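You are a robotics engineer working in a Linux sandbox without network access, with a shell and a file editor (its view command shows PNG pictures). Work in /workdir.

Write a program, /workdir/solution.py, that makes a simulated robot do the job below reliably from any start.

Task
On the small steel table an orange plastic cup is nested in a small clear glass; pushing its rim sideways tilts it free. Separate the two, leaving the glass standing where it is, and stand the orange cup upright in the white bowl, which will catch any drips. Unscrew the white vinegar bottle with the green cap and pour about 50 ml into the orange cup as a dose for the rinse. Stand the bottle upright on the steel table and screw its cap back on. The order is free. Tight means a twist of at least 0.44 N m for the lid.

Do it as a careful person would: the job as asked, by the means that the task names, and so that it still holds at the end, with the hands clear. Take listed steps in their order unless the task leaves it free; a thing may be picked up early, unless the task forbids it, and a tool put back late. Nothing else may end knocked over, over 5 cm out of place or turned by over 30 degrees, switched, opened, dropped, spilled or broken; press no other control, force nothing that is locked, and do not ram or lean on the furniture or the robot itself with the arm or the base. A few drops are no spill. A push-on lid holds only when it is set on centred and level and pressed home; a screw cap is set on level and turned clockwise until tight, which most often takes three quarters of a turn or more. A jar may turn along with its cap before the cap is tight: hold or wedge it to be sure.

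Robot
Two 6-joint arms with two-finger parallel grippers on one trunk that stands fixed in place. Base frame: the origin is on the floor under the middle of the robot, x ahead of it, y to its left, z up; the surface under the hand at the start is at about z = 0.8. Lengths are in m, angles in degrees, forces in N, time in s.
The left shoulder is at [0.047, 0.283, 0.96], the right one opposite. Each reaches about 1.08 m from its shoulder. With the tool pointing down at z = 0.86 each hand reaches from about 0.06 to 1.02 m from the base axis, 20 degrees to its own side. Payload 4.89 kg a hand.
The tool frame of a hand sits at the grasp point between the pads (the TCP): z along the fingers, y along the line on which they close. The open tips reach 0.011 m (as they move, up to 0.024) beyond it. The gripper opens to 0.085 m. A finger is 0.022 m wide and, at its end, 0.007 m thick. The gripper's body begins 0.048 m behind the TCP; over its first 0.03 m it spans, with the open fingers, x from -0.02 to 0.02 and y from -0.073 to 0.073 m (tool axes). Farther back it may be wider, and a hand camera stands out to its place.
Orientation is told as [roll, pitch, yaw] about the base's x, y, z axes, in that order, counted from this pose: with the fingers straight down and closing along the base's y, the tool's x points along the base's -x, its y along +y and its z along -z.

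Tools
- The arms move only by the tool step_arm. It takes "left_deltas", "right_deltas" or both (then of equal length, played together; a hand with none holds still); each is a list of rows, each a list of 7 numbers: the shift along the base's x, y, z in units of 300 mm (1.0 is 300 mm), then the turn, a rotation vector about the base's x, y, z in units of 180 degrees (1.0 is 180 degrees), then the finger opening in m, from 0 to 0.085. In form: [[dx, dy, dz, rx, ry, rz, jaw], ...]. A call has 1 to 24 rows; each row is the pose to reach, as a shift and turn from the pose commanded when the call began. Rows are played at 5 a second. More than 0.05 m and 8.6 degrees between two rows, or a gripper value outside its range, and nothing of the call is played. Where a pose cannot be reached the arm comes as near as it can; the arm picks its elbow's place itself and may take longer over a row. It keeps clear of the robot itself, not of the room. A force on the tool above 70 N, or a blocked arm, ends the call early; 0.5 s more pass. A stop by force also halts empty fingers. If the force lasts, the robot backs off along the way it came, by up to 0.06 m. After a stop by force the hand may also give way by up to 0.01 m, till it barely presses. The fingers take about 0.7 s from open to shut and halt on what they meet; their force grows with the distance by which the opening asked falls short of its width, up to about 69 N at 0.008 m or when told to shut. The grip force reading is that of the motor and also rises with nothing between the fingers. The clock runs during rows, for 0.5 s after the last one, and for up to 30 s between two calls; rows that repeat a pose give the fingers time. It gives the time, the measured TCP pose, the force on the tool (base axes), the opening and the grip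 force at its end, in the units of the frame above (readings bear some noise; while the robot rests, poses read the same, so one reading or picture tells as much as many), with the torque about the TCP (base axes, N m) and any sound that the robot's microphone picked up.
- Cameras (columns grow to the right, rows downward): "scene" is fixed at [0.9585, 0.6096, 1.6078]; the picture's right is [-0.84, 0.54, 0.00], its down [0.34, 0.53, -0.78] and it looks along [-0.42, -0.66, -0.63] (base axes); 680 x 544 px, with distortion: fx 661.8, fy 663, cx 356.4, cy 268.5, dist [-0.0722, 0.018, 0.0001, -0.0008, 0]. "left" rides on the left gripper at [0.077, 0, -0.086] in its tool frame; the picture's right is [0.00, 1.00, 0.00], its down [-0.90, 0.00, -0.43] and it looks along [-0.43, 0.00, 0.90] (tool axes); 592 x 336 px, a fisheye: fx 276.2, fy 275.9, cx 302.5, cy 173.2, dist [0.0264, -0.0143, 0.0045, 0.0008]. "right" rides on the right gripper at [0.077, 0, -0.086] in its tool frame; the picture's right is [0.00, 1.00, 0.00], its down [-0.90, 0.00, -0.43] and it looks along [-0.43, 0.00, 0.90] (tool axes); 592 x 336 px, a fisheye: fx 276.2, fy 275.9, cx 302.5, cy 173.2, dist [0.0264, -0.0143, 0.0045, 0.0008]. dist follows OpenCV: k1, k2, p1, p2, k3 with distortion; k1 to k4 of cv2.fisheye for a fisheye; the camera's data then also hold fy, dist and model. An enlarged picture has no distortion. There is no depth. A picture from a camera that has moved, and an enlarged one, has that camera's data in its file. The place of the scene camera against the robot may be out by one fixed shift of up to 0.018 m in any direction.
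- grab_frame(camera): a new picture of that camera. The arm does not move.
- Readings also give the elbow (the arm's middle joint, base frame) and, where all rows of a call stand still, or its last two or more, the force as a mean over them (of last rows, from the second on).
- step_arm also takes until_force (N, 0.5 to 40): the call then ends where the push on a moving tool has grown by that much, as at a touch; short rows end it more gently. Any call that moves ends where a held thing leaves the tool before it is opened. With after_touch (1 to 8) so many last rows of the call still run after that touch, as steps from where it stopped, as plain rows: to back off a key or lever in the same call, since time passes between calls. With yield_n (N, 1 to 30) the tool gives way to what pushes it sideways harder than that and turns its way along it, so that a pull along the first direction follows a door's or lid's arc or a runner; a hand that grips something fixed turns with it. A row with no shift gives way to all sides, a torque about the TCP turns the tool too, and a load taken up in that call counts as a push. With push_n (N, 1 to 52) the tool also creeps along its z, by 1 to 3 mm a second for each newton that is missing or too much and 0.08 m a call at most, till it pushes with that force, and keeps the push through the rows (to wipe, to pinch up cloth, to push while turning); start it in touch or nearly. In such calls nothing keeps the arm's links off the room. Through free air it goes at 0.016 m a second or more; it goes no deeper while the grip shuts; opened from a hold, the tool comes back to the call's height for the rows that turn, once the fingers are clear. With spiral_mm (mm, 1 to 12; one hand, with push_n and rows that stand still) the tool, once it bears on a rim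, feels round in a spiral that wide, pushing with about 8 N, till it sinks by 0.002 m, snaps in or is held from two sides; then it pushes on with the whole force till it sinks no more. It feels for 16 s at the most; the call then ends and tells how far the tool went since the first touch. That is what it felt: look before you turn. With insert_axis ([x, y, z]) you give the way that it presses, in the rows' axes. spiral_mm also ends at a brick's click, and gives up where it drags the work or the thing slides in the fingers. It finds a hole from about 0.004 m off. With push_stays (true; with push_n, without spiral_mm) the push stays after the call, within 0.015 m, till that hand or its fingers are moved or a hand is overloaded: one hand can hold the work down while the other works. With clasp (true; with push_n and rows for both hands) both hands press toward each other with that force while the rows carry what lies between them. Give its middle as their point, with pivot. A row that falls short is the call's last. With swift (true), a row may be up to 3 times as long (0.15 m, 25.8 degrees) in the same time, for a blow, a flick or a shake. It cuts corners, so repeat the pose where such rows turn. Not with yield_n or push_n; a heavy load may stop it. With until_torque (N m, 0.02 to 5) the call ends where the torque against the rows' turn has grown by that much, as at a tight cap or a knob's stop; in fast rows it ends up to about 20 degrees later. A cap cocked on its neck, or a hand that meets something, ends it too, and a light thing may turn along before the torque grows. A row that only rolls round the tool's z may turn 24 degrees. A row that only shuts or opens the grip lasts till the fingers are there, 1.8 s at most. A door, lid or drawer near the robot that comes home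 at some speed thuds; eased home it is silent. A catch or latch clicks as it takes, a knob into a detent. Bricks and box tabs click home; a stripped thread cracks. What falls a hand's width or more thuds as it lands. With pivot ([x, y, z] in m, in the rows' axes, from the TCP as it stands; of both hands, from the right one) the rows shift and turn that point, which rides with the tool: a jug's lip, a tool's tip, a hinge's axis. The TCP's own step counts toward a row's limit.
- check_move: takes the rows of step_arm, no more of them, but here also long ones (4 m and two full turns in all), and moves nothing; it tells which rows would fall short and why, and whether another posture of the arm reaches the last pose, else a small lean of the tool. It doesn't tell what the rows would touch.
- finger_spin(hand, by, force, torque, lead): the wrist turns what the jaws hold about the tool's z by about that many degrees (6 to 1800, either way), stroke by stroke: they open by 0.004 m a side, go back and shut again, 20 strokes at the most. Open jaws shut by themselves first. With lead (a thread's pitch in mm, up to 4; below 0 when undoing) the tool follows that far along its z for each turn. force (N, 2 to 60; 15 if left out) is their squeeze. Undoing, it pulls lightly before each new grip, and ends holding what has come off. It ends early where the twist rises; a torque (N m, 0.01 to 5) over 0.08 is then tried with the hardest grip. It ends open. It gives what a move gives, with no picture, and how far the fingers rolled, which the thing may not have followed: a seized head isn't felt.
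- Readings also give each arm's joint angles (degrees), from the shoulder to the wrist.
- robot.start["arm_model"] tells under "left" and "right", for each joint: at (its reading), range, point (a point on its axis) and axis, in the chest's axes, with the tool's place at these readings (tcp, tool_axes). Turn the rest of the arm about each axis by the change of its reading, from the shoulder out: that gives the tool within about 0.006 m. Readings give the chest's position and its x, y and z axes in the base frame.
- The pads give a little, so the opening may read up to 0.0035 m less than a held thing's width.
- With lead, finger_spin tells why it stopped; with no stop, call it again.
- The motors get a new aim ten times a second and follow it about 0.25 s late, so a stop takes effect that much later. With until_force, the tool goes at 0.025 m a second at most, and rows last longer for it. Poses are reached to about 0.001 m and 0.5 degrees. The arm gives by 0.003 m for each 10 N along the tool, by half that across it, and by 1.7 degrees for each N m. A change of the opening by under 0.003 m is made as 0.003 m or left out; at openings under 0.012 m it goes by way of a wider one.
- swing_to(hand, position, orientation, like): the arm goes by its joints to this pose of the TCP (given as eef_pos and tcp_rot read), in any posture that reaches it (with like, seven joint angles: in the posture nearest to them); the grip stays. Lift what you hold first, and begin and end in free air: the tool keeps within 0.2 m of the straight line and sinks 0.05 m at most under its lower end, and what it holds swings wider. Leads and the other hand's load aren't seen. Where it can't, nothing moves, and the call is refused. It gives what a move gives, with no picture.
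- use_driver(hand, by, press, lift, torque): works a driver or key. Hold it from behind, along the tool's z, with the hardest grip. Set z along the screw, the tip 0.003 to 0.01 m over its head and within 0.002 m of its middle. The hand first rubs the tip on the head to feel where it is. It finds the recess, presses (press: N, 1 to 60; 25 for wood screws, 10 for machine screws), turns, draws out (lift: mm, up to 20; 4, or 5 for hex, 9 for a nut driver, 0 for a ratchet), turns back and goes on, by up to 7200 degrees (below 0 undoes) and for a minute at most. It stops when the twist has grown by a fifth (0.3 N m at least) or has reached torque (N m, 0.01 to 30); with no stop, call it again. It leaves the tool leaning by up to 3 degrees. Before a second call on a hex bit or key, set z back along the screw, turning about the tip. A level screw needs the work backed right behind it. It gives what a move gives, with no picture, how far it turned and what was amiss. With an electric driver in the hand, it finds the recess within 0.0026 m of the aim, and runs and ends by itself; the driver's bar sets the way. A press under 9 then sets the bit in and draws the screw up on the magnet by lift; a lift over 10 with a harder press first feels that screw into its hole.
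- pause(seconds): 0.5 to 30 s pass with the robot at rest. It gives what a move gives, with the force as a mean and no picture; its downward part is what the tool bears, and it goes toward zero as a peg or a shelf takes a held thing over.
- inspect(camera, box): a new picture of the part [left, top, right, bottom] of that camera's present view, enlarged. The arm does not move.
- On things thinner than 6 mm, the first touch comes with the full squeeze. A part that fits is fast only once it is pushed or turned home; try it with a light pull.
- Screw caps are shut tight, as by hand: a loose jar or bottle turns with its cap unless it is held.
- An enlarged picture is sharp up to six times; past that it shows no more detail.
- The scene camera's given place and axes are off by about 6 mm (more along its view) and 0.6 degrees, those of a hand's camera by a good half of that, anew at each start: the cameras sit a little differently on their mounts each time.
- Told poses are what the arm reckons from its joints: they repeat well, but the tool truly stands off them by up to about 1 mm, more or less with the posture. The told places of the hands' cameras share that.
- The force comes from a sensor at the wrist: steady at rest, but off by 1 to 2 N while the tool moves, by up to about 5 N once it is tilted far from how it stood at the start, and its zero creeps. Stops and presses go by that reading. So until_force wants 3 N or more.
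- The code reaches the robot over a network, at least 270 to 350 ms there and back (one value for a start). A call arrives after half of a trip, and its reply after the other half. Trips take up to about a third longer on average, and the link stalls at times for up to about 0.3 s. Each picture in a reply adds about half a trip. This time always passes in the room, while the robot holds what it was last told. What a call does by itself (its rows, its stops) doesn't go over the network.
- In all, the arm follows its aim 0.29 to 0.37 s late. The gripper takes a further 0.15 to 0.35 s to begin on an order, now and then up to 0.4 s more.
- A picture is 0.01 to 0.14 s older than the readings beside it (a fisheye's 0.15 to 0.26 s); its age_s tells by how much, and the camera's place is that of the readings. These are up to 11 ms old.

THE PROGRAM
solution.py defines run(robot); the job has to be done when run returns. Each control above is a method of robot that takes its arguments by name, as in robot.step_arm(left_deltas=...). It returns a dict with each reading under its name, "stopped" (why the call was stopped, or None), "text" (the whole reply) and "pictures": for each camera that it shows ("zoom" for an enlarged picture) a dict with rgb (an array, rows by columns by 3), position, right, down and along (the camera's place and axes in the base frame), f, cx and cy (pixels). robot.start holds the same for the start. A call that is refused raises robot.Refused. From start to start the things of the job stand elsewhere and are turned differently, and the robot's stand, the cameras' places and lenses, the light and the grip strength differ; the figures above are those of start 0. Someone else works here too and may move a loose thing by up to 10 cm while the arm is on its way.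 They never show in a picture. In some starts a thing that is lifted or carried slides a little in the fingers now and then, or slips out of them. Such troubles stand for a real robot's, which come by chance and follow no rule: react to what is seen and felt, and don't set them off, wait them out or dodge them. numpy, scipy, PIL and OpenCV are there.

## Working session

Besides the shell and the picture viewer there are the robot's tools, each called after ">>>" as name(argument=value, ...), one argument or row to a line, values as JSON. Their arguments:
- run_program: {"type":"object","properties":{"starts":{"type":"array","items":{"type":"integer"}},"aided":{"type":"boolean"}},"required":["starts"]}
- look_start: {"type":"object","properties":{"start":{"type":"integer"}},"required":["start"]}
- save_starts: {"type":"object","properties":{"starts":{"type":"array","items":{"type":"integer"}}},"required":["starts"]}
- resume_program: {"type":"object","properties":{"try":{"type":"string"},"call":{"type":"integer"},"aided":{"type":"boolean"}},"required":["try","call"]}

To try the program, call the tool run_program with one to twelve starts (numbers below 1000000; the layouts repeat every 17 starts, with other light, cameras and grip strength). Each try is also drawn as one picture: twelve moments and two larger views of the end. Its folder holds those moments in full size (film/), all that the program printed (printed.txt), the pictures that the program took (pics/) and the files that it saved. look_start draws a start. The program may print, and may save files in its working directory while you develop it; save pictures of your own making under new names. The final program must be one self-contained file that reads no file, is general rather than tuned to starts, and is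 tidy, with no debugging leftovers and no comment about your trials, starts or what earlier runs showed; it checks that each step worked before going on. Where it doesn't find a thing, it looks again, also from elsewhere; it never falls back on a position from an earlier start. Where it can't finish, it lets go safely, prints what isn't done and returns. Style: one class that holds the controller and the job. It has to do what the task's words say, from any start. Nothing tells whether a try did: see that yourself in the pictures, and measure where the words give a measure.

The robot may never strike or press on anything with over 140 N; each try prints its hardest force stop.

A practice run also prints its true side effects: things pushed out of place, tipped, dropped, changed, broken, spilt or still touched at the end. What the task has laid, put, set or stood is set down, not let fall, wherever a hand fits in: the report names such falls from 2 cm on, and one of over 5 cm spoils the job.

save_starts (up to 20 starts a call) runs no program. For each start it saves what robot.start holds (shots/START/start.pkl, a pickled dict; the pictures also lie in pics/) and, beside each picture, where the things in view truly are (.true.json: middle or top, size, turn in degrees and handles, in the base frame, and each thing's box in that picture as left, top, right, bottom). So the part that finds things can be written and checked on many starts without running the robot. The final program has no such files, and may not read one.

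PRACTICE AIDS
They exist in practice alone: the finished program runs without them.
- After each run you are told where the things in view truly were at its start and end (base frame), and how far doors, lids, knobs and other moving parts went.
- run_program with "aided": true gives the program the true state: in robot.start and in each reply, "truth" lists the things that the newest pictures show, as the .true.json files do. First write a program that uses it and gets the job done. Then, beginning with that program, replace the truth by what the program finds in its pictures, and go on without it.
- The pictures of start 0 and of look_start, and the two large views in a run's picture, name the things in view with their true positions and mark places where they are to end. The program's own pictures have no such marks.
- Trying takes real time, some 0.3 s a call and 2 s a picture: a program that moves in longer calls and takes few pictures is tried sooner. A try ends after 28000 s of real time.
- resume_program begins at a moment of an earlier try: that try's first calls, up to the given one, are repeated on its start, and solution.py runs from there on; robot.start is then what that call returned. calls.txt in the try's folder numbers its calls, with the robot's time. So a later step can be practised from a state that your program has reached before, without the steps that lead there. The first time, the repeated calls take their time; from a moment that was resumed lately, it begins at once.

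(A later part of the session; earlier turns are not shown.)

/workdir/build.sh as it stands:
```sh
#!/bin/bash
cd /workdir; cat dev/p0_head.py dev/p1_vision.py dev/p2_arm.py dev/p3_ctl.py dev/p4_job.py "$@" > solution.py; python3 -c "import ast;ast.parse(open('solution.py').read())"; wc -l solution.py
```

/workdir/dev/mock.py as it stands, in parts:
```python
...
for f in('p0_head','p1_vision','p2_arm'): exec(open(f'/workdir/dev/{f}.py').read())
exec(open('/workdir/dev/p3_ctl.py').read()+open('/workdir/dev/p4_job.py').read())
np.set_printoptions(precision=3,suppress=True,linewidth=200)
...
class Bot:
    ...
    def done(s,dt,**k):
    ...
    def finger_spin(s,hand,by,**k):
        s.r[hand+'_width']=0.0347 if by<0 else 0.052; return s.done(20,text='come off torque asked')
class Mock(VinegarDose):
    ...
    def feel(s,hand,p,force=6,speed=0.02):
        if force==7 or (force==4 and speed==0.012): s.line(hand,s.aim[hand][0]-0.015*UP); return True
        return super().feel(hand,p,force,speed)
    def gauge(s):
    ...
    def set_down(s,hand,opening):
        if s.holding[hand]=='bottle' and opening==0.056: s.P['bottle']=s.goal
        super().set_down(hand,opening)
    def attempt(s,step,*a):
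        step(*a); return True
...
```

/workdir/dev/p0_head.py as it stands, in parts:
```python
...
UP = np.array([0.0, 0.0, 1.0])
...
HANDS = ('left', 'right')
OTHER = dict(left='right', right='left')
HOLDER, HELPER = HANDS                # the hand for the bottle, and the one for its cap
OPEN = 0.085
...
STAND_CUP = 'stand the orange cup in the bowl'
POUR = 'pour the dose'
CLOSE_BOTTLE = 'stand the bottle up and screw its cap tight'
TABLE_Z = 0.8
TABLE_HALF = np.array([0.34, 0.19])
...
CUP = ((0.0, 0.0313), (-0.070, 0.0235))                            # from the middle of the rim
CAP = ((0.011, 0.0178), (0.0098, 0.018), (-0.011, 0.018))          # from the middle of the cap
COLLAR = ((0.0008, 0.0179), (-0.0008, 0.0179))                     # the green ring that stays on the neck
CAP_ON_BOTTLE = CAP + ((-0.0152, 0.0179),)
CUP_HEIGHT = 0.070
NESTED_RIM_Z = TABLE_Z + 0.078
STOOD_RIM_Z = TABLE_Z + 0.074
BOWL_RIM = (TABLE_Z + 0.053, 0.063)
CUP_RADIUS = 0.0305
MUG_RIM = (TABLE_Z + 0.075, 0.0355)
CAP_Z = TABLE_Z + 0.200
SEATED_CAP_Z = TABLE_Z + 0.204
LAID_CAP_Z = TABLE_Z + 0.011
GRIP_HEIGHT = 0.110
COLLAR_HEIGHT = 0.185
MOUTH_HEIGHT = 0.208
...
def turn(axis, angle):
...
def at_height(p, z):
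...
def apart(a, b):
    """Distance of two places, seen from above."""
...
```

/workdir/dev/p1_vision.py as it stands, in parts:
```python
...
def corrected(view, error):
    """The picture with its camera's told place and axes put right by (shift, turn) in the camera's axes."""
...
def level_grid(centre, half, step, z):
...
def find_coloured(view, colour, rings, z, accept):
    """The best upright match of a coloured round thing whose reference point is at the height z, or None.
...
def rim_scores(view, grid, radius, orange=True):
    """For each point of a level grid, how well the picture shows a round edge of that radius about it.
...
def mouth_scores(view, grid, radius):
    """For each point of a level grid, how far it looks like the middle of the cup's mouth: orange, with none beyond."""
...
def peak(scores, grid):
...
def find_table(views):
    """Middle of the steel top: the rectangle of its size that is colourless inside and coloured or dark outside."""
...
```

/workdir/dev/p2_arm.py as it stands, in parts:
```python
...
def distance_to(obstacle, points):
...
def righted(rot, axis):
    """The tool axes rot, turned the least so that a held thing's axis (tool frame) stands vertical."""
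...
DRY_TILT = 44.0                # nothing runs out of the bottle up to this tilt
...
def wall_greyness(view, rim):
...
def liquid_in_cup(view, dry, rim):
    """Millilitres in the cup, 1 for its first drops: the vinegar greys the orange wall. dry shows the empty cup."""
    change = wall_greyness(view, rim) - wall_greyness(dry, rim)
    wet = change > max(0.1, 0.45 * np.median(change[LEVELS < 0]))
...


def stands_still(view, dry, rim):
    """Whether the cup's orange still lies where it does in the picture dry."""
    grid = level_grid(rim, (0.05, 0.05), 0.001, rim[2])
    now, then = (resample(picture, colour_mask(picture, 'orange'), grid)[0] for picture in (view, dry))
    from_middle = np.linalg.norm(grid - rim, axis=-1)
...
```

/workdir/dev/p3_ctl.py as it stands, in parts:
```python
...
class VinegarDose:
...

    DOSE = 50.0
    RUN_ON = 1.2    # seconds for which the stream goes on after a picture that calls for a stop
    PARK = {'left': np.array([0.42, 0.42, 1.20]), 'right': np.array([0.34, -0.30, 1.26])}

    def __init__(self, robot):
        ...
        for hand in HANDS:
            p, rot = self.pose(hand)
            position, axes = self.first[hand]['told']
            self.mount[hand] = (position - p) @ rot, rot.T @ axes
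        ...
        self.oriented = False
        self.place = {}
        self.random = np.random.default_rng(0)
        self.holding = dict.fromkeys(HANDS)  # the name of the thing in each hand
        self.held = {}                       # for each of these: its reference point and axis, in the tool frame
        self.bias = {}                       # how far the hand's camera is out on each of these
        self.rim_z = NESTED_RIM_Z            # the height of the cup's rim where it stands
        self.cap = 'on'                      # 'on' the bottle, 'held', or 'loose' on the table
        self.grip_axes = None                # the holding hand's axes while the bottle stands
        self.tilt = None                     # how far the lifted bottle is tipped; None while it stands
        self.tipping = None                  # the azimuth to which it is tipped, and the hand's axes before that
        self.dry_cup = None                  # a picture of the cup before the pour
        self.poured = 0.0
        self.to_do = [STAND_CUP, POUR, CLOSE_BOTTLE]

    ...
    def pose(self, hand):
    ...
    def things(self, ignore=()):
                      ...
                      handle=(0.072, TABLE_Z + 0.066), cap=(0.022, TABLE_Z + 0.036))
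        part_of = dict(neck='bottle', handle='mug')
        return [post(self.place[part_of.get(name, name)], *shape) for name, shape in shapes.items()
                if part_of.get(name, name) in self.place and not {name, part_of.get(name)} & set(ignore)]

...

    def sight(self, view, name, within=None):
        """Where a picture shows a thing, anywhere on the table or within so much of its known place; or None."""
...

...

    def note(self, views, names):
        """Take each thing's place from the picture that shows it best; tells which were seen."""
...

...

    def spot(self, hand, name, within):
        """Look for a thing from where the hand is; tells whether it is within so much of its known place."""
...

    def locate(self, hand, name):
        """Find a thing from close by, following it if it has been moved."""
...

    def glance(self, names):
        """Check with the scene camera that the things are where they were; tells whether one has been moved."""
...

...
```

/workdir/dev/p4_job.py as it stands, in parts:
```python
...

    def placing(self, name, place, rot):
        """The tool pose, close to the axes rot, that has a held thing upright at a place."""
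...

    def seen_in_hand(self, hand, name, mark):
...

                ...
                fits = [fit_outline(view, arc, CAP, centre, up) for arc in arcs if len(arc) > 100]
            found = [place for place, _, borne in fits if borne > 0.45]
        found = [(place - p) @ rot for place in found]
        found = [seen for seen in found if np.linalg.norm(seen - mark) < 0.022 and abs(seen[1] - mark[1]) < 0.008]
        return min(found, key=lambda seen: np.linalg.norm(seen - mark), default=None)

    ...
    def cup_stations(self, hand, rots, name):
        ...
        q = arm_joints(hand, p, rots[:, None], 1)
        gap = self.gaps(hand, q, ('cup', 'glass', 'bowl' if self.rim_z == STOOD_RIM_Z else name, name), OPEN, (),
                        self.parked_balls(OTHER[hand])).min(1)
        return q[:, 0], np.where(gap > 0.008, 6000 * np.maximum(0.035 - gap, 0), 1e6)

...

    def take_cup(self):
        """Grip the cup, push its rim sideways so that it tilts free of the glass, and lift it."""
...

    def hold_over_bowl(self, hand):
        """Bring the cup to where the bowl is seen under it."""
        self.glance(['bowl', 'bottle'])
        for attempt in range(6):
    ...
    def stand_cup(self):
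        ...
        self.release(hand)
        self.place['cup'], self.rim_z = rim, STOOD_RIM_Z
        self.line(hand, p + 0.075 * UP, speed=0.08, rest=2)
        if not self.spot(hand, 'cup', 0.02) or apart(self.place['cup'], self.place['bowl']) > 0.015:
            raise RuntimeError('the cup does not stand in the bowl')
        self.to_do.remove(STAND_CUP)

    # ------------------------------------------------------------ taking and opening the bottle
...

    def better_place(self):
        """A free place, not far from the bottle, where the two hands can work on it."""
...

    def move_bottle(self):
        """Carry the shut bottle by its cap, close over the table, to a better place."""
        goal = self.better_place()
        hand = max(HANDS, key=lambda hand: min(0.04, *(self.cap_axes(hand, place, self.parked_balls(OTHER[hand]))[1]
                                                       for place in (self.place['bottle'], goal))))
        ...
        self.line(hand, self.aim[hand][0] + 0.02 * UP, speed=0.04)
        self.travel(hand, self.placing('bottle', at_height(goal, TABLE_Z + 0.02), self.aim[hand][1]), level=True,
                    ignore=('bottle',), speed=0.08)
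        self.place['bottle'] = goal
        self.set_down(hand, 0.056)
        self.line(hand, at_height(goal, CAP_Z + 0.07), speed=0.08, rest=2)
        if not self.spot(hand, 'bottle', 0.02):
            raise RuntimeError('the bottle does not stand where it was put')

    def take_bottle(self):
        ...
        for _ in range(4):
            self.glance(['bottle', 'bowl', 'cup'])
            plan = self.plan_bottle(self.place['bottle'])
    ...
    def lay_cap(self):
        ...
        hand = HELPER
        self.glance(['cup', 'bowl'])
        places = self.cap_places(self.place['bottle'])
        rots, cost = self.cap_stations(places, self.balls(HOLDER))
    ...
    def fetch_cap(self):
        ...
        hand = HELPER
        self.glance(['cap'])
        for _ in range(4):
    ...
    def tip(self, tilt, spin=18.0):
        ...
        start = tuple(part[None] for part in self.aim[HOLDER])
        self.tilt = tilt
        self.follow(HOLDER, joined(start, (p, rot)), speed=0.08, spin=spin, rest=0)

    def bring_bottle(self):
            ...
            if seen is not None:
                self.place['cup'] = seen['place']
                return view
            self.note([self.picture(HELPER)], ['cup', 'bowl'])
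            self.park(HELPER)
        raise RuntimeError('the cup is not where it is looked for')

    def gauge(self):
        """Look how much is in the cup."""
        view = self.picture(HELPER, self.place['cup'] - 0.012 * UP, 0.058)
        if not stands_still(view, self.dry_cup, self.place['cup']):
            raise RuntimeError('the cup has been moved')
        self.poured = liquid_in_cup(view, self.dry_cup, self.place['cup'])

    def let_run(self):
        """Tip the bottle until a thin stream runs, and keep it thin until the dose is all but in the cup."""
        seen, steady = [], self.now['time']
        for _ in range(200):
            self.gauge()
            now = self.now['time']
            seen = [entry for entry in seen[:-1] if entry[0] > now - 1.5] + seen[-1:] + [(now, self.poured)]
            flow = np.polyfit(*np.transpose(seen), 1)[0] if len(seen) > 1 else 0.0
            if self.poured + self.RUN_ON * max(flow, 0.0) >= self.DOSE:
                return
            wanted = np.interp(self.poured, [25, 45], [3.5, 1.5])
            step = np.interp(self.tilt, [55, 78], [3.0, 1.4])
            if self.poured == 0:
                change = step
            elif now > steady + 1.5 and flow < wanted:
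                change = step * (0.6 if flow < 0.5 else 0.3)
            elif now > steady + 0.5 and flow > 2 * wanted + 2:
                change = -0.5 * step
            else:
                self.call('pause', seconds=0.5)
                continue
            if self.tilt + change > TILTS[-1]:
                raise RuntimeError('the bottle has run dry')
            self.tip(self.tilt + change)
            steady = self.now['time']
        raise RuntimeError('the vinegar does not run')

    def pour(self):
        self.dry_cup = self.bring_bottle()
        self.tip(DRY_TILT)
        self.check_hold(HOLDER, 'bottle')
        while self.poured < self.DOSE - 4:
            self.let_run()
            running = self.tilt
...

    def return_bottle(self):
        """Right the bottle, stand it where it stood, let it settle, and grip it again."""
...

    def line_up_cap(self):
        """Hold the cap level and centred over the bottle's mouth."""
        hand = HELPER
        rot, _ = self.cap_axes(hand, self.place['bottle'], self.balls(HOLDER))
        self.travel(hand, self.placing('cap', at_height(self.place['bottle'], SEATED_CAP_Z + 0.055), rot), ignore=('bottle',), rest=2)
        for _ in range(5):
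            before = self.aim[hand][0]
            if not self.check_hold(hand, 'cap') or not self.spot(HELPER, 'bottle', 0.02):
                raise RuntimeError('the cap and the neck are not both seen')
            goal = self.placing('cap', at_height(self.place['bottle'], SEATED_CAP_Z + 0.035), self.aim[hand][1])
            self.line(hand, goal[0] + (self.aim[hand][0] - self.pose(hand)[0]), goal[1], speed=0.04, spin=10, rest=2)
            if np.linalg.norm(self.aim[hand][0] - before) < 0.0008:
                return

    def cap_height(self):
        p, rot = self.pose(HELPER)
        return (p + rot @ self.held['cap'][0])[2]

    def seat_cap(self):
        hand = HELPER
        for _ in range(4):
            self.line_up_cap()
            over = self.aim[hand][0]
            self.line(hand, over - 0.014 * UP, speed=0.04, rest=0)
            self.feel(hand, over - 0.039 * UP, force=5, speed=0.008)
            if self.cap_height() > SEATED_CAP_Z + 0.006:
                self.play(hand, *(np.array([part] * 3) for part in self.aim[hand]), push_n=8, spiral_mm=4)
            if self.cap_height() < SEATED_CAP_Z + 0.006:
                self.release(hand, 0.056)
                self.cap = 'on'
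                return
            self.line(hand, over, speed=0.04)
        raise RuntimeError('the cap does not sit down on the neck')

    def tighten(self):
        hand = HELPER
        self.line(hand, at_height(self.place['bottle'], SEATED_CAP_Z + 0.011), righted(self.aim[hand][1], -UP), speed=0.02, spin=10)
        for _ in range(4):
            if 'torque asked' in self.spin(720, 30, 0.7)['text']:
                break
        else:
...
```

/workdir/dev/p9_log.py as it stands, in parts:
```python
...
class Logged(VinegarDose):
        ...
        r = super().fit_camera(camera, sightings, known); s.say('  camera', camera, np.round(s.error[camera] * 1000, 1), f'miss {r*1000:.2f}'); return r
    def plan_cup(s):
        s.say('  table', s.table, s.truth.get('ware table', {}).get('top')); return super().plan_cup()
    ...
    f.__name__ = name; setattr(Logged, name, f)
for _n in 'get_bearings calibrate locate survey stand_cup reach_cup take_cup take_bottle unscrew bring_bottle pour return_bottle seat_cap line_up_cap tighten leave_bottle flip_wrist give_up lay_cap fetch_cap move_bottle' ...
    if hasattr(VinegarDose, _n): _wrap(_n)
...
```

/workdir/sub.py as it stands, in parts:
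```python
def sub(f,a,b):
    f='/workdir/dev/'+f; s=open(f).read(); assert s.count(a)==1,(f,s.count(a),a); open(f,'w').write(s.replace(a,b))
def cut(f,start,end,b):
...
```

View /tmp/a.png

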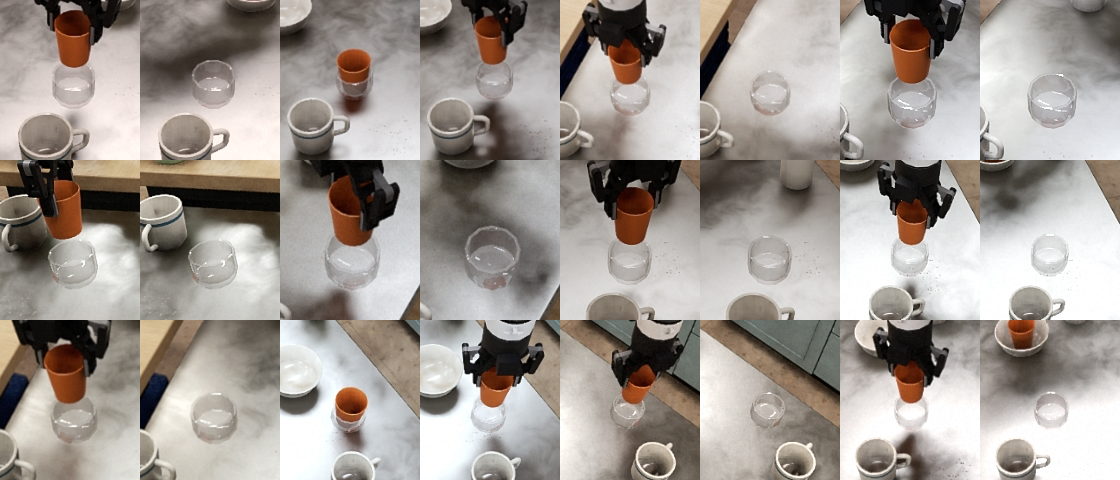

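```bash
cd /workdir; cat > /tmp/ed1.py <<'E'
import sys; sys.path.insert(0,'/workdir')
from sub import *
# ---- head
sub('p0_head.py',"""NESTED_RIM_Z = TABLE_Z + 0.078
STOOD_RIM_Z = TABLE_Z + 0.074
BOWL_RIM = (TABLE_Z + 0.053, 0.063)
CUP_RADIUS = 0.0305
""","""CUP_RADIUS = 0.0305
NESTED_RIM_Z = TABLE_Z + 0.078
STOOD_RIM_Z = TABLE_Z + 0.074
CUP_RIM_Z = dict(glass=NESTED_RIM_Z, bowl=STOOD_RIM_Z, table=TABLE_Z + CUP_HEIGHT)   # by what the cup stands in or on
BOWL_RIM = (TABLE_Z + 0.053, 0.063)                                # height and radius
GLASS_RIM = (TABLE_Z + 0.050, 0.033)
""")
# ---- gauge reference
sub('p2_arm.py','''the vinegar greys the orange wall. dry shows the empty cup."""
    change = wall_greyness(view, rim) - wall_greyness(dry, rim)''','''the vinegar makes the orange wall greyer than when dry."""
    change = wall_greyness(view, rim) - dry''')
sub('p2_arm.py','''def stands_still(view, dry, rim):
    """Whether the cup's orange still lies where it does in the picture dry."""''','''def stands_still(view, before, rim):
    """Whether the cup's orange still lies where it does in an earlier picture from the same place."""''')
sub('p2_arm.py','for picture in (view, dry))','for picture in (view, before))')
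# ---- controller
sub('p3_ctl.py',"""        self.place = {}
""","""        self.place = {}
        self.glanced = {}                    # where the scene camera last showed each thing
""")
sub('p3_ctl.py',"""        self.rim_z = NESTED_RIM_Z            # the height of the cup's rim where it stands
        self.cap = 'on'                      # 'on' the bottle, 'held', or 'loose' on the table
""","""        self.cap = 'on'                      # 'on' the bottle, on it 'askew', 'held', or 'loose' on the table
""")
sub('p3_ctl.py',"""        self.dry_cup = None                  # a picture of the cup before the pour
""","""        self.cup_view = None                 # a picture of the cup from where the pour is watched
        self.dry_wall = None                 # how grey the empty cup's inner wall looks
""")
sub('p3_ctl.py',"""        part_of = dict(neck='bottle', handle='mug')
""","""        part_of = dict(neck='bottle', handle='mug', bowl='bowl' if 'bowl' in self.place else 'cup')
""")
cut('p3_ctl.py',"    def sight(self, view, name, within=None):","    def note(self",'''    def under_cup(self):
        """What the cup stands in or on. Once it stands in the bowl, the two share one place."""
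        if 'glass' not in self.place:
            return 'glass'
        if 'bowl' not in self.place:
            return 'bowl'
        cup = self.place.get('cup', UP)
        return next((name for name in ('glass', 'bowl') if apart(self.place[name], cup) < 0.03), 'table')

    def sight(self, view, name, within=None):
        """Where a picture shows a thing, anywhere on the table or within so much of its known place; or None."""
        def accept(p):
            if within is None:
                return self.on_table(p)
            return np.linalg.norm((p - self.place[name])[..., :2], axis=-1) < within

        if name == 'bottle' and self.cap in ('on', 'askew'):
            return find_coloured(view, 'green', CAP_ON_BOTTLE, CAP_Z, accept)
        if name == 'bottle':
            return find_coloured(view, 'green', COLLAR, TABLE_Z + COLLAR_HEIGHT, accept)
        if name == 'cap':
            return find_coloured(view, 'green', CAP, LAID_CAP_Z, accept)
        z, radius, least = dict(bowl=(*BOWL_RIM, 0.45 if within is None else 0.28), mug=(*MUG_RIM, 0.6),
                                cup=(CUP_RIM_Z[self.under_cup()], CUP_RADIUS, 1.25))[name]
        if within is None:
            grid = level_grid(self.table, TABLE_HALF + 0.05, 0.002, z)
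        else:
            grid = level_grid(self.place[name], [within + radius + 0.014] * 2, max(radius / 70, within / 80), z)
        scores = rim_scores(view, grid, radius, name == 'cup')
        if name == 'cup':
            scores += mouth_scores(view, grid, radius)
        if within is None:
            scores *= self.on_table(grid)
        if name == 'mug':
            for other, room in (('cup', 0.06), ('glass', 0.06), ('bowl', 0.09), ('bottle', 0.09)):
                if other in self.place:
                    scores *= np.linalg.norm((grid - self.place[other])[..., :2], axis=-1) > room
        place, score = peak(scores, grid)
        rival = (scores * (np.linalg.norm(grid - place, axis=-1) > 0.025)).max()
        if score < max(least, rival + 0.15) or not accept(place):
            return None
        return dict(place=place, free=place, score=score - (name == 'cup'), view=view)

''')
cut('p3_ctl.py',"    def spot(self, hand","    def locate(self",'''    def peek(self, hand, name):
        """Look closely at a thing's known place from where the hand is; gives the sighting, if the thing is there."""
        size = dict(bottle=0.02, cap=0.02, cup=0.04, bowl=0.068)[name]
        seen = self.sight(self.picture(hand, self.place[name], size + 0.02), name, 0.02)
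        if seen is not None:
            self.place[name] = seen['place']
        return seen

    def spot(self, hand, name, within):
        """Look for a thing from where the hand is; tells whether it is within so much of its known place."""
        expected = self.place[name]
        if self.peek(hand, name) is None and not self.note([self.picture(hand)], [name]):
            self.glance(name)
            return False
        return apart(self.place[name], expected) < within

''')
cut('p3_ctl.py',"    def glance(self",None,'''    def glance(self, *names):
        """Follow with the scene camera any of these things that has been moved.

        That camera is the less exact, so a sighting that only repeats its last one does not overrule a hand's.
        """
        view = self.picture('scene')
        for name in names:
            seen = None if name in self.held or name not in self.place else self.sight(view, name)
            if seen is not None and seen['score'] > 0.6:
                if all(apart(seen['place'], known) > 0.025 for known in (self.place[name], self.glanced.get(name, UP))):
                    self.place[name] = seen['place']
                self.glanced[name] = seen['place']

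    def calibrate_scene(self):
        """Learn how the scene camera sits from the things that a hand's camera has placed; gives its picture."""
        scene, pairs = self.picture('scene'), []
        for name in ('cup', 'bottle', 'bowl'):
            view, error = corrected(scene, self.error['scene']), self.error['scene']
            seen = self.sight(view, name, 0.04 if pairs else 0.12)
            if seen is not None:
                pairs.append(((view, seen['free']), self.place[name]))
                if self.fit_camera('scene', *zip(*pairs)) > 0.008:
                    pairs.pop()
                    self.error['scene'] = error
        return corrected(scene, self.error['scene'])

    def get_bearings(self):
        """Find the table and the things on it, and calibrate the right hand's camera and the scene camera."""
        needed = ('bottle', 'cup', 'bowl')
        views = list(self.first.values())
        self.table = find_table(views)
        self.note(views, needed + ('mug',))
        self.park('left')
        if missing := [name for name in needed if name not in self.place]:
            self.note([self.picture('scene')], missing)
        if missing := [name for name in needed if name not in self.place]:
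            self.survey('right', missing)
        if missing := [name for name in needed if name not in self.place]:
            raise RuntimeError(f'the {missing[0]} is not to be found')
        self.calibrate('right')
        self.locate('right', 'cup')
        self.locate('right', 'bowl')
        self.park('right')
        scene = self.calibrate_scene()
        self.table = find_table([scene] + [self.first[hand] for hand in HANDS])
        self.note([scene], ['mug'])
        if 'mug' not in self.place:
            self.survey('left', ['mug'])
        self.oriented = True
''')
# ---- job
J='p4_job.py'
sub(J,"""            found = [place for place, _, borne in fits if borne > 0.45]
""","""            found = [place for place, _, borne in fits
                     if borne > 0.45 or borne > 0.35 and np.linalg.norm(place - centre) < 0.009]
""")
sub(J,"""        gap = self.gaps(hand, q, ('cup', 'glass', 'bowl' if self.rim_z == STOOD_RIM_Z else name, name), OPEN, (),
                        self.parked_balls(OTHER[hand])).min(1)
""","""        close = ('cup', 'glass', 'bowl') if 'bowl' in (name, self.under_cup()) else ('cup', 'glass')
        gap = self.gaps(hand, q, close, OPEN, (), self.parked_balls(OTHER[hand])).min(1)
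""")
cut(J,"    def take_cup(self):","    def hold_over_bowl",'''    def lift_cup(self, hand, pose):
        """Lift the cup straight up from the pose in which the hand gripped it, until it clears the bowl."""
        p, rot = pose
        self.line(hand, p + 0.025 * UP, rot, speed=0.03, spin=6, rest=0)
        self.line(hand, at_height(p, STOOD_RIM_Z + 0.085), speed=0.06, rest=2)

    def glass_stayed(self, lift):
        """Whether the scene camera shows the glass's rim on the table rather than higher up by lift."""
        view = self.picture('scene')
        grids = (level_grid(self.place['glass'], (0.055, 0.055), 0.001, GLASS_RIM[0] + rise) for rise in (0.0, lift))
        standing, lifted = (rim_scores(view, grid, GLASS_RIM[1], False)[43:-43, 43:-43].max() for grid in grids)
        return lifted < max(standing, 0.22)

    def free_cup(self, hand):
        """Push the rim of the gripped cup sideways, so that it tilts free of the glass, and lift it out."""
        p, rot = self.aim[hand]
        heel = self.place['glass'] - CUP_HEIGHT * UP + CUP[1][1] * rot[:, 1]
        for angle in (4.0, 7.0, 10.0):
            tilt = turn(np.cross(UP, rot[:, 1]), angle)
            self.line(hand, heel + tilt @ (p - heel), tilt @ rot, speed=0.01, spin=6)
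            self.lift_cup(hand, (p, rot))
            if self.glass_stayed(self.aim[hand][0][2] - p[2]):
                return
            self.feel(hand, p, force=5)
        self.release(hand)
        self.place['cup'] = self.place['glass']
        raise RuntimeError('the glass comes up with the cup')

    def take_cup(self):
        hand = self.reach_cup()
        self.grip(hand, 'cup', 0.057)
        nested = self.under_cup() == 'glass'
        rim = self.place.pop('cup')
        self.take(hand, 'cup', rim)
        self.check_hold(hand, 'cup')
        if nested:
            self.place['glass'] = rim
            self.free_cup(hand)
        else:
            self.lift_cup(hand, self.aim[hand])
        self.check_hold(hand, 'cup')

''')
sub(J,"self.glance(['bowl', 'bottle'])","self.glance('bowl', 'bottle')")
sub(J,"""        self.place['cup'], self.rim_z = rim, STOOD_RIM_Z
""","""        self.place['cup'] = rim
""")
sub(J,"""        self.to_do.remove(STAND_CUP)
""","""        del self.place['bowl']
        self.to_do.remove(STAND_CUP)
""")
sub(J,"""        goal = self.better_place()
""","""        if self.cap != 'on':
            raise RuntimeError('the open bottle stands where the hands cannot work on it')
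        goal = self.better_place()
""")
sub(J,"""        self.travel(hand, self.placing('bottle', at_height(goal, TABLE_Z + 0.02), self.aim[hand][1]), level=True,
                    ignore=('bottle',), speed=0.08)
        self.place['bottle'] = goal
        self.set_down(hand, 0.056)
        self.line(hand, at_height(goal, CAP_Z + 0.07), speed=0.08, rest=2)
""","""        try:
            self.travel(hand, self.placing('bottle', at_height(goal, TABLE_Z + 0.02), self.aim[hand][1]), level=True,
                        ignore=('bottle',), speed=0.08)
        finally:
            self.place['bottle'] = at_height(self.aim[hand][0], CAP_Z)
            self.set_down(hand, 0.056)
        self.line(hand, self.place['bottle'] + 0.07 * UP, speed=0.08, rest=2)
""")
sub(J,"self.glance(['bottle', 'bowl', 'cup'])","self.glance('bottle', 'cup')")
sub(J,"""        self.glance(['cup', 'bowl'])
        places""","""        self.glance('cup')
        places""")
sub(J,"self.glance(['cap'])","self.glance('cap')")
sub(J,"""            self.glance(['cup', 'bowl'])
            ways""","""            self.glance('cup')
            ways""")
sub(J,"""                self.place['cup'] = seen['place']
                return view
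            self.note([self.picture(HELPER)], ['cup', 'bowl'])
""","""                self.place['cup'], self.cup_view = seen['place'], view
                return
            self.note([self.picture(HELPER)], ['cup'])
""")
cut(J,"    def gauge(self):","    def return_bottle",'''    def gauge(self):
        """Look how much is in the cup."""
        view = self.picture(HELPER, self.place['cup'] - 0.012 * UP, 0.058)
        if not stands_still(view, self.cup_view, self.place['cup']):
            raise RuntimeError('the cup has been moved')
        self.poured = liquid_in_cup(view, self.dry_wall, self.place['cup'])

    def let_run(self):
        """Tip the bottle until it runs, then on by ever smaller steps, until the dose is all but in the cup."""
        self.gauge()
        start, stepped, flow = self.poured, self.now['time'], 0.0
        for _ in range(200):
            missing, since = self.DOSE - self.poured, self.now['time'] - stepped
            if missing < self.RUN_ON * flow + 0.5:
                return
            step = np.interp(self.tilt, [55, 78], [3.0, 1.4])
            wanted = np.interp(missing, [8, 25], [0.8, 3.0])
            if self.poured == start == 0:
                change = step
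            elif since > 2.8 and flow < wanted:
                change = step * np.interp(missing, [5, 30], [0.15, 0.4])
            elif since > 0.5 and flow > 2 * wanted + 3:
                change = -0.5 * step
            else:
                change = 0.0
            if self.tilt + change > TILTS[-1]:
                raise RuntimeError('the bottle has run dry')
            then, had = self.now['time'], self.poured
            if change:
                self.tip(self.tilt + change)
                stepped = self.now['time']
            else:
                self.call('pause', seconds=0.5)
            self.gauge()
            flow = max(self.poured - had, 0.0) / (self.now['time'] - then)
        raise RuntimeError('the vinegar does not run')

    def pour(self):
        self.bring_bottle()
        if self.dry_wall is None:
            self.dry_wall = wall_greyness(self.cup_view, self.place['cup'])
        self.tip(DRY_TILT)
        self.check_hold(HOLDER, 'bottle')
        if self.running_tilt is not None:
            self.tip(self.running_tilt - 3.0)
        while self.poured < self.DOSE - 3:
            self.let_run()
            running = self.tilt
            self.tip(running - 8, spin=30)
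            self.call('pause', seconds=1.5)
            self.gauge()
            if self.poured < self.DOSE - 3:
                self.tip(running - 0.5, spin=6)
        self.to_do.remove(POUR)

''')
E
python3 /tmp/ed1.py && grep -n "rim_z\|dry_cup\|glance(" dev/p3_ctl.py dev/p4_job.py
```

```text
dev/p3_ctl.py:406:            self.glance(name)
dev/p3_ctl.py:422:    def glance(self, *names):
dev/p4_job.py:165:        self.glance('bowl', 'bottle')
dev/p4_job.py:300:            self.glance('bottle', 'cup')
dev/p4_job.py:383:        self.glance('cup')
dev/p4_job.py:408:        self.glance('cap')
dev/p4_job.py:475:            self.glance('cup')
dev/p4_job.py:650:            self.place[name], self.rim_z = at_height(under, TABLE_Z + CUP_HEIGHT), TABLE_Z + CUP_HEIGHT
dev/p4_job.py:663:        self.glance([name for name in ('cup', 'bowl', 'bottle', 'cap', 'mug') if name in self.place and name not in self.held])
```

```bash
cd /workdir; cat > /tmp/ed2.py <<'E'
import sys; sys.path.insert(0,'/workdir')
from sub import *
J='p4_job.py'
sub('p3_ctl.py',"""        self.tipping = None  ""","""        self.steepest = 0.0                  # the farthest that it has been tipped
        self.tipping = None  """)
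sub(J,"""        self.tilt = tilt
        self.follow(HOLDER""","""        self.tilt, self.steepest = tilt, max(tilt, self.steepest)
        self.follow(HOLDER""")
sub(J,"start, stepped, flow = self.poured, self.now['time'], 0.0","had, stepped, flow = self.poured, self.now['time'], 0.0")
sub(J,"if self.poured == start == 0:","if self.poured == had == 0:")
sub(J,"""        if self.running_tilt is not None:
            self.tip(self.running_tilt - 3.0)
""","""        self.tip(max(self.steepest - 3.0, DRY_TILT + 6.0))
""")
sub(J,"""            running = self.tilt
            self.tip(running - 8, spin=30)
""","""            running = self.tilt
            self.tip(running - 8, spin=30)
""")
cut(J,"    def line_up_cap(self):",None,'''    def line_up_cap(self):
        """Hold the cap level and centred over the bottle's mouth."""
        rot, _ = self.cap_axes(HELPER, self.place['bottle'], self.balls(HOLDER))
        self.travel(HELPER, self.placing('cap', at_height(self.place['bottle'], SEATED_CAP_Z + 0.055), rot),
                    ignore=('bottle',), rest=2)
        for _ in range(5):
            before, rot = self.aim[HELPER]
            self.check_hold(HELPER, 'cap')
            self.peek(HELPER, 'bottle')
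            p, rot = self.placing('cap', at_height(self.place['bottle'], SEATED_CAP_Z + 0.035), rot)
            self.line(HELPER, p + before - self.pose(HELPER)[0], rot, speed=0.04, spin=10, rest=2)
            if np.linalg.norm(self.aim[HELPER][0] - before) < 0.0008:
                return

    def cap_rise(self):
        """How far the held cap is over the height at which it sits on the neck."""
        p, rot = self.pose(HELPER)
        return (p + rot @ self.held['cap'][0])[2] - SEATED_CAP_Z

    def seat_cap(self):
        """Lower the cap onto the neck, feeling round for it if it rests on the rim."""
        for spiral in (4, 7):
            self.line_up_cap()
            over = self.aim[HELPER][0]
            self.line(HELPER, over - 0.014 * UP, speed=0.04, rest=0)
            touched = self.feel(HELPER, over - 0.043 * UP, force=5, speed=0.008)
            if touched and self.cap_rise() > 0.006:
                self.play(HELPER, *(np.array([part] * 3) for part in self.aim[HELPER]), push_n=8, spiral_mm=spiral)
            if touched and abs(self.cap_rise()) < 0.006 and self.holds(HELPER, 'cap'):
                self.place['bottle'] = at_height(self.place['bottle'], CAP_Z)
                self.release(HELPER, 0.056)
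                self.cap = 'on'
                return
            self.line(HELPER, over, speed=0.04)
        self.lay_cap()
        raise RuntimeError('the cap does not sit down on the neck')

    def tighten(self):
        """Screw the cap tight, and make sure that it went down its thread."""
        p, rot = self.aim[HELPER]
        self.line(HELPER, at_height(self.place['bottle'], p[2]), righted(rot, -UP), speed=0.02, spin=10)
        self.feel(HELPER, at_height(self.place['bottle'], SEATED_CAP_Z + 0.011))
        rolled = 0.0
        for _ in range(3):
            reply = self.spin(720, 30, self.TIGHT)
            rolled += reply['fingers rolled']
            if 'torque asked' in reply['text']:
                break
        self.jaw[HELPER] = 0.056
        self.line(HELPER, at_height(self.place['bottle'], CAP_Z + 0.06), speed=0.05, rest=2)
        seen = self.peek(HELPER, 'bottle')
        if 'torque asked' not in reply['text'] or rolled < 150 or seen is not None and seen['free'][2] > CAP_Z + 0.004:
            self.cap = 'askew'
            raise RuntimeError('the cap has not gone down its thread')
        self.to_do.remove(CLOSE_BOTTLE)

    # ------------------------------------------------------------ the job

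    def draw_back(self, hand):
        """Open an empty hand and take it away from whatever is close to it."""
        p, rot = self.aim[hand]
        if self.gaps(hand, self.joints(hand)[None], jaw=self.width(hand))[0] < 0.015:
            self.set_jaw(hand, min(max(self.jaw[hand], self.width(hand) + 0.02), OPEN))
            self.line(hand, p + 0.07 * UP if rot[2, 2] < -0.5 else p - 0.11 * rot[:, 2], speed=0.06)

    def put_aside(self, hand):
        """Stand what a hand holds on the nearest free part of the table."""
        name, rot = self.holding[hand], self.aim[hand][1]
        under = self.held_place(hand)
        places, room = self.free_places(name)
        place = min(places[room > 0.06], key=lambda place: apart(place, under))
        height = dict(cup=CUP_HEIGHT, cap=LAID_CAP_Z - TABLE_Z, bottle=0.0)[name]
        self.travel(hand, self.placing(name, place + (height + 0.025) * UP, rot), level=True, ignore=(name,), speed=0.1)

    def let_go(self, hand):
        """Set down what a hand still holds, and take the hand out of the way."""
        name = self.holding[hand]
        if name is not None:
            if name != 'bottle' or self.tilt is not None:
                self.attempt(self.put_aside, hand)
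                self.feel(hand, at_height(self.aim[hand][0], TABLE_Z + 0.02), force=5)
            self.place[name] = self.held_place(hand)
            self.release(hand, self.width(hand) + 0.004)
        self.draw_back(hand)
        self.park(hand, self.wrist(hand))

    def lose(self, hand):
        """Note that the held thing has left the fingers; it is looked for under the hand."""
        name, under = self.holding[hand], self.held_place(hand)
        self.release(hand, self.jaw[hand])
        if name == 'bottle':
            self.place[name], self.tilt = at_height(under, self.place[name][2]), None
        elif name == 'cap':
            self.place[name], self.cap = at_height(under, LAID_CAP_Z), 'loose'
        else:
            self.place[name] = at_height(under, CUP_RIM_Z['table'])

    def recover(self):
        """After a step has gone wrong: right the bottle, see what the hands hold, and look where things are."""
        if self.tilt:
            self.tip(0.0)
        self.call('pause', seconds=1.5)
        for hand in (HELPER, HOLDER):
            name = self.holding[hand]
            if name is not None and not self.holds(hand, name):
                self.lose(hand)
            if self.holding[hand] is None:
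                self.draw_back(hand)
        self.glance('cup', 'bowl', 'bottle', 'cap')

    def next_step(self):
        """The step that comes next, by the state that things are in; None when all is done."""
        if not self.oriented:
            return self.get_bearings
        if STAND_CUP in self.to_do:
            return self.stand_cup if 'cup' in self.held else self.take_cup
        if CLOSE_BOTTLE not in self.to_do:
            return None
        if 'bottle' not in self.held:
            return self.take_bottle
        if POUR in self.to_do:
            return dict(on=self.unscrew, held=self.lay_cap, loose=self.pour)[self.cap]
        if self.tilt is not None:
            return self.return_bottle
        return dict(loose=self.fetch_cap, held=self.seat_cap, on=self.tighten, askew=self.unscrew)[self.cap]

    def attempt(self, step, *arguments):
        """Run a step; tells whether it worked, and prints why if it did not."""
        try:
            step(*arguments)
            return True
        except Exception as trouble:
            print(f"{step.__name__.replace('_', ' ')}: {trouble}")
            return False

    def work(self):
        """Do the steps, each up to four times. A bottle that has been opened is shut again even if the pour fails."""
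        failures, given_up = Counter(), []
        while (step := self.next_step()) is not None:
            if self.attempt(step):
                continue
            self.attempt(self.recover)
            failures[step.__name__] += 1
            if failures[step.__name__] >= 4:
                if POUR not in self.to_do or self.cap == 'on':
                    break
                self.to_do.remove(POUR)
                given_up.append(POUR)
        for hand in (HELPER, HOLDER):
            self.attempt(self.let_go, hand)
        for part in given_up + self.to_do:
            print('Not done:', part)


def run(robot):
    VinegarDose(robot).work()
''')
sub(J,'''    def placing(self, name''','''    def held_place(self, hand):
        """Where the reference point of the thing in a hand is."""
        p, rot = self.pose(hand)
        return p + rot @ self.held[self.holding[hand]][0]

    def placing(self, name''')
sub(J,'''        p, rot = self.pose(HELPER)
        return (p + rot @ self.held['cap'][0])[2] - SEATED_CAP_Z''','''        return self.held_place(HELPER)[2] - SEATED_CAP_Z''')
sub(J,'''        p, rot = self.pose(hand)
        if (p + rot @ self.held['cup'][0])[2] > STOOD_RIM_Z + 0.008:''','''        p = self.aim[hand][0]
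        if self.held_place(hand)[2] > STOOD_RIM_Z + 0.008:''')
cut(J,"    def better_place(self):","    def move_bottle",'''    def free_places(self, name):
        """Places on the table, away from its edges, and the room that all but one thing leave at each."""
        places = level_grid(self.table, TABLE_HALF - 0.07, 0.05, TABLE_Z).reshape(-1, 3)
        return places, np.min([distance_to(thing, places) for thing in self.things((name,))], axis=0)

    def better_place(self):
        """A free place, not far from the bottle, where the two hands can work on it."""
        places, room = self.free_places('bottle')
        away = np.linalg.norm((places - self.place['bottle'])[:, :2], axis=1)
        cost = away + np.linalg.norm(places - self.table, axis=1) + 2 * np.maximum(0.1 - room, 0)
        for k in [k for k in np.argsort(cost) if room[k] > 0.06 and away[k] > 0.05][:12]:
            if self.plan_bottle(places[k]) is not None:
                return places[k]
        raise RuntimeError('there is no place where the two hands can work on the bottle')

''')
sub('p3_ctl.py',"""    DOSE = 50.0
""","""    DOSE = 50.0     # ml
    TIGHT = 0.7     # N m
""")
# logger
L='p9_log.py'
sub(L,"tighten leave_bottle flip_wrist give_up","tighten let_go free_cup calibrate_scene flip_wrist")
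sub(L,"    def plan_cup(s):","""    def glass_stayed(s, lift):
        r = super().glass_stayed(lift); s.say('  glass stayed' if r else '!! glass came', lift); return r
    def glance(s, *names):
        b = dict(s.place); super().glance(*names)
        for n in names:
            if n in b and b[n] is not s.place[n]: s.say('!! glance moved', n, b[n], s.place[n])
    def plan_cup(s):""")
sub('mock.py',"self.goal" if False else "if s.holding[hand]=='bottle' and opening==0.056: s.P['bottle']=s.goal","if s.holding[hand]=='bottle' and opening==0.056: s.P['bottle']=at_height(s.goal,CAP_Z)")
sub('mock.py',"        return super().feel(hand,p,force,speed)","        if speed==0.008: s.line(hand,p+0.008*UP); return True\n        return super().feel(hand,p,force,speed)\n    def glass_stayed(s,lift): return True")
sub('mock.py',"return s.done(20,text='come off torque asked')","return s.done(20,text='come off torque asked',**{'fingers rolled':260})")
sub('mock.py',"    def attempt(s,step,*a):","    def attempt(s,step,*a):")
E
python3 /tmp/ed2.py && ./build.sh dev/p9_log.py && export OMP_NUM_THREADS=1 && (python3 dev/mock.py 0 1 2 3 4 5 6 7 8 > /tmp/m1.txt & python3 dev/mock.py 9 10 11 12 13 14 15 16 > /tmp/m2.txt; wait; cat /tmp/m1.txt /tmp/m2.txt | sed 's/None.*C \[[^]]*\]//' | cut -c1-200)
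```

```text
1851 solution.py
0  ok | cup:l lean 0 w-1 az 10 dip 5 (1.5s) cap [ 0.137 -0.055] to 75 az 5 | t 399 calls 212 cpu 4
1  ok | cup:l lean 0 w1 az -110 dip 5 (1.0s) cap [ 0.05  -0.135] to 315 az -115 | t 387 calls 208 cpu 3
2  ok | cup:l lean 0 w-1 az -50 dip 5 (0.8s) cap [0.134 0.167] to 270 az -20 | t 396 calls 212 cpu 3
3  ok | cup:r lean 0 w-1 az -10 dip 5 (1.5s) cap [ 0.16  -0.107] to 60 az -10 | t 396 calls 213 cpu 4
4  ok | cup:l lean 0 none w1 az -140 dip 5 (1.3s) MOVE [0.4  0.13] w1 az -140 dip 5 (1.3s) cap [ 0.2   -0.128] to 285 az -145 | t 437 calls 233 cpu 6
5  ok | cup:r lean 0 w-1 az -50 dip 5 (1.1s) cap [0.147 0.155] to 45 az -25 | t 398 calls 213 cpu 4
6  ok | cup:l lean 0 w1 az -140 dip 5 (1.5s) cap [ 0.199 -0.042] to 270 az -160 | t 393 calls 211 cpu 5
7  ok | cup:r lean 0 w-1 az -30 dip 5 (1.6s) cap [0.182 0.037] to 60 az -10 | t 403 calls 218 cpu 4
8  ok | cup:l lean 0 w-1 az -50 dip 5 (1.0s) cap [ 0.267 -0.051] to 255 az -35 | t 394 calls 212 cpu 4
9  ok | cup:l lean 0 w-1 az -10 dip 5 (1.7s) cap [0.143 0.158] to 60 az -10 | t 409 calls 217 cpu 6
10  ok | cup:l lean 0 w1 az -140 dip 5 (1.7s) cap [-0.057 -0.126] to 300 az -130 | t 387 calls 210 cpu 5
11  ok | cup:r lean 0 w1 az -130 dip 5 (1.7s) cap [ 0.017 -0.139] to 255 az -175 | t 392 calls 208 cpu 4
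12  ok | cup:l lean 0 w1 az -120 dip 5 (1.3s) cap [ 0.16  -0.079] to 300 az -130 | t 391 calls 210 cpu 4
13  ok | cup:r lean 0 w1 az -140 dip 5 (1.4s) cap [ 0.067 -0.149] to 270 az -160 | t 386 calls 208 cpu 5
14  ok | cup:l lean 0 w1 az -130 dip 5 (1.3s) cap [-0.082 -0.099] to 300 az -130 | t 386 calls 208 cpu 4
15  ok | cup:l lean 0 w1 az -130 dip 5 (1.2s) cap [ 0.165 -0.082] to 300 az -130 | t 393 calls 211 cpu 3
16  ok | cup:l lean 0 w1 az -140 dip 5 (1.1s) cap [ 0.225 -0.008] to 300 az -130 | t 387 calls 209 cpu 4
```

>>> run_program(
  starts=[20,21,31,100,101,102,103,104,105,106,107,108],
  aided=true,
)

```text
start 20: the program ran to its end; ended at 86 s after 52 calls; force stops 0; side effects: none; picture: runs/020_start20/film.png
truly, at the start (base frame, m): dosing cup middle [0.79, -0.08, 0.843], turned 90.0 degrees; breakfast bowl middle [0.569, 0.072, 0.827], turned 179.0 degrees; cleaning vinegar bottle middle [0.438, 0.035, 0.904], turned -138.0 degrees; ware table top [0.65, -0.02, 0.8], turned 90.0 degrees; stud press lever middle [0.649, -0.43, 1.089], turned to -0.0 degrees (shut 0.0, open 19.0); lid middle [0.438, 0.035, 1.0], turned -138.0 degrees; press ram middle [0.69, -0.43, 0.991], slid to -0.0 (shut 0.0, open 0.042); apron strap middle [0.548, -0.425, 0.862], its own corners [[0.586, -0.559, 0.861], [0.594, -0.299, 0.861], [0.523, -0.293, 0.861], [0.514, -0.551, 0.862]], 100% lying open; lid middle [0.94, -0.32, 1.11], turned -100.0 degrees
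truly, at the end (base frame, m): dosing cup middle [0.859, -0.01, 0.835], turned 90.0 degrees; breakfast bowl middle [0.569, 0.072, 0.827], turned 179.0 degrees; cleaning vinegar bottle middle [0.438, 0.035, 0.904], turned -138.0 degrees; ware table top [0.65, -0.02, 0.8], turned 90.0 degrees; small glass middle [0.79, -0.08, 0.825], turned 90.0 degrees; breakfast cup middle [0.91, -0.146, 0.838], turned 90.0 degrees; softener bottle middle [0.94, -0.32, 0.989], turned -100.0 degrees; lid middle [0.94, -0.32, 1.11], turned -100.0 degrees; lid middle [0.438, 0.035, 1.0], turned -138.0 degrees
truly, parts that move: stud press lever turns from 0 (shut) to 19 (open) degrees: -0 at the start, -0 to -0 on the way, -0 at the end; press ram slides from 0 (shut) to 42 (open) mm: -0 at the start, -0 to -0 on the way, -0 at the end
438, 0.035, 1.0], 0, 47)}
[47 72 r217] let_go right
[49 80 r233]    stop: stopped in row 9 (right hand): the force on the tool changed by as much as was asked; the commanded  | heard: None
[52 86 r252]  !! raised RuntimeError('there is no clear way for the right arm')
let go: there is no clear way for the right arm
[52 86 r252] let_go left
Not done: stand the orange cup in the bowl
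Not done: pour the dose
Not done: stand the bottle up and screw its cap tight
............................................................................................................................................................................................................................................................................................................................................................................................................................................................................................................................................................................................................................................................................................................................................................................................................................................................................................................................................................................................................................................................................................................................................................................................................................................................................................................................................................................................................................................................................................................................................................................................................................................................................................................................................................................................................................................................................................................................................................................
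END ['stand the orange cup in the bowl', 'pour the dose', 'stand the bottle up and screw its cap tight'] poured 0.0 t 86 calls 52 cpu 5

start 21: the program ran to its end; ended at 412 s after 220 calls; force stops 0; side effects: none; picture: runs/020_start21/film.png
truly, at the start (base frame, m): dosing cup middle [0.656, 0.07, 0.843], turned 90.0 degrees; breakfast bowl middle [0.453, -0.075, 0.827], turned 96.0 degrees; cleaning vinegar bottle middle [0.281, 0.167, 0.904], turned -79.0 degrees; ware table top [0.6, 0.08, 0.8], turned 90.0 degrees; stud press lever middle [0.599, -0.33, 1.089], turned to -0.0 degrees (shut 0.0, open 19.0); press ram middle [0.64, -0.33, 0.991], slid to -0.0 (shut 0.0, open 0.042); apron strap middle [0.498, -0.325, 0.862], its own corners [[0.536, -0.459, 0.861], [0.544, -0.199, 0.861], [0.473, -0.193, 0.861], [0.464, -0.451, 0.862]], 100% lying open; lid middle [0.89, -0.22, 1.11], turned -100.0 degrees; softener bottle middle [0.89, -0.22, 0.989], turned -100.0 degrees; small glass middle [0.656, 0.07, 0.825], turned 90.0 degrees; breakfast cup middle [0.776, 0.004, 0.838], turned 90.0 degrees; lid middle [0.281, 0.167, 1.0], turned -79.0 degrees; press stud middle [0.73, -0.435, 0.863], turned 90.0 degrees
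truly, at the end (base frame, m): dosing cup middle [0.453, -0.077, 0.839], turned 75.0 degrees; breakfast bowl middle [0.453, -0.075, 0.827], turned 96.0 degrees; cleaning vinegar bottle middle [0.366, 0.143, 0.904], turned -85.0 degrees; ware table top [0.6, 0.08, 0.8], turned 90.0 degrees; stud press lever middle [0.599, -0.33, 1.089], turned to -0.0 degrees (shut 0.0, open 19.0); lid middle [0.366, 0.143, 1.001], turned -145.0 degrees; press ram middle [0.64, -0.33, 0.991], slid to -0.0 (shut 0.0, open 0.042); apron strap middle [0.498, -0.325, 0.862], its own corners [[0.536, -0.459, 0.861], [0.544, -0.199, 0.861], [0.473, -0.193, 0.861], [0.464, -0.451, 0.862]], 100% lying open
truly, parts that move: stud press lever turns from 0 (shut) to 19 (open) degrees: -0 at the start, -0 to -0 on the way, -0 at the end; press ram slides from 0 (shut) to 42 (open) mm: -0 at the start, -0 to -0 on the way, -0 at the end
359 r1560]    stop: stopped in row 18 (right hand): the force on the tool changed by as much as was asked; the commanded | heard: None
[210 361 r1565] tighten
[213 394 r1638]    stop: the twist at the wrist rose to the torque asked for | heard: None
[213 394 r1638]     finger_spin {'time': 393.5, 'fingers rolled': 267.0, 'strokes': 4} [0.3661, 0.1434, 1.0131] 0.0521 [0.366, 0.143, 1.001] | rolled 267.0
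[215 396 r1648]    see bottle right 0.02 [0.3669 0.1435 1.    ] sc 0.99 dz -0.9 err [0.9 0.5]
[215 396 r1648] let_go right
[216 401 r1659] let_go left
............................................................................................................................................................................................................................................................................................................................................................................................................................................................................................................................................................................................................................................................................................................................................................................................................................................................................................................................................................................................................................................................................................................................................................................................................................................................................................................................................................................................................................................................................................................................................................................................................................................................................................................................................................................................................................................................................................................................................................................
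END [] poured 54.8 t 412 calls 220 cpu 14

start 31: the program ran to its end; ended at 423 s after 236 calls; force stops 0; side effects: none; picture: runs/020_start31/film.png
truly, at the start (base frame, m): dosing cup middle [0.74, 0.104, 0.843], turned 90.0 degrees; breakfast bowl middle [0.601, 0.055, 0.827], turned 54.0 degrees; cleaning vinegar bottle middle [0.448, 0.207, 0.904], turned 111.0 degrees; ware table top [0.6, 0.03, 0.8], turned 90.0 degrees; lid middle [0.448, 0.207, 1.0], turned 111.0 degrees; stud press lever middle [0.599, -0.38, 1.089], turned to -0.0 degrees (shut 0.0, open 19.0); press ram middle [0.64, -0.38, 0.991], slid to -0.0 (shut 0.0, open 0.042); apron strap middle [0.498, -0.375, 0.862], its own corners [[0.536, -0.509, 0.861], [0.544, -0.249, 0.861], [0.473, -0.243, 0.861], [0.464, -0.501, 0.862]], 100% lying open
truly, at the end (base frame, m): dosing cup middle [0.602, 0.055, 0.839], turned 72.0 degrees; breakfast bowl middle [0.601, 0.055, 0.827], turned 54.0 degrees; cleaning vinegar bottle middle [0.45, 0.21, 0.904], turned 117.0 degrees; ware table top [0.6, 0.03, 0.8], turned 90.0 degrees; lid middle [0.45, 0.21, 1.0], turned 26.0 degrees; stud press lever middle [0.599, -0.38, 1.089], turned to -0.0 degrees (shut 0.0, open 19.0); press ram middle [0.64, -0.38, 0.991], slid to -0.0 (shut 0.0, open 0.042); apron strap middle [0.498, -0.375, 0.862], its own corners [[0.536, -0.509, 0.861], [0.544, -0.249, 0.861], [0.473, -0.243, 0.861], [0.464, -0.501, 0.862]], 100% lying open
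truly, parts that move: stud press lever turns from 0 (shut) to 19 (open) degrees: -0 at the start, -0 to -0 on the way, -0 at the end; press ram slides from 0 (shut) to 42 (open) mm: -0 at the start, -0 to -0 on the way, -0 at the end
held from two sides; the commanded pose is now the measured one'} [0.4492, 0.2099, 1.0121] 0.0349 [0.451, 0.211, 1.004] | rolled None
[224 367 r1744] tighten
[227 399 r1820]    stop: the twist at the wrist rose to the torque asked for | heard: None
[227 399 r1820]     finger_spin {'time': 399.4, 'fingers rolled': 264.0, 'strokes': 4} [0.4504, 0.2111, 1.0121] 0.0518 [0.45, 0.211, 1.001] | rolled 264.0
[229 402 r1831]    see bottle right 0.02 [0.4498 0.2103 1.    ] sc 0.83 dz -2.4 err [-0.2  0.3]
[229 402 r1831] let_go right
[232 412 r1857] let_go left
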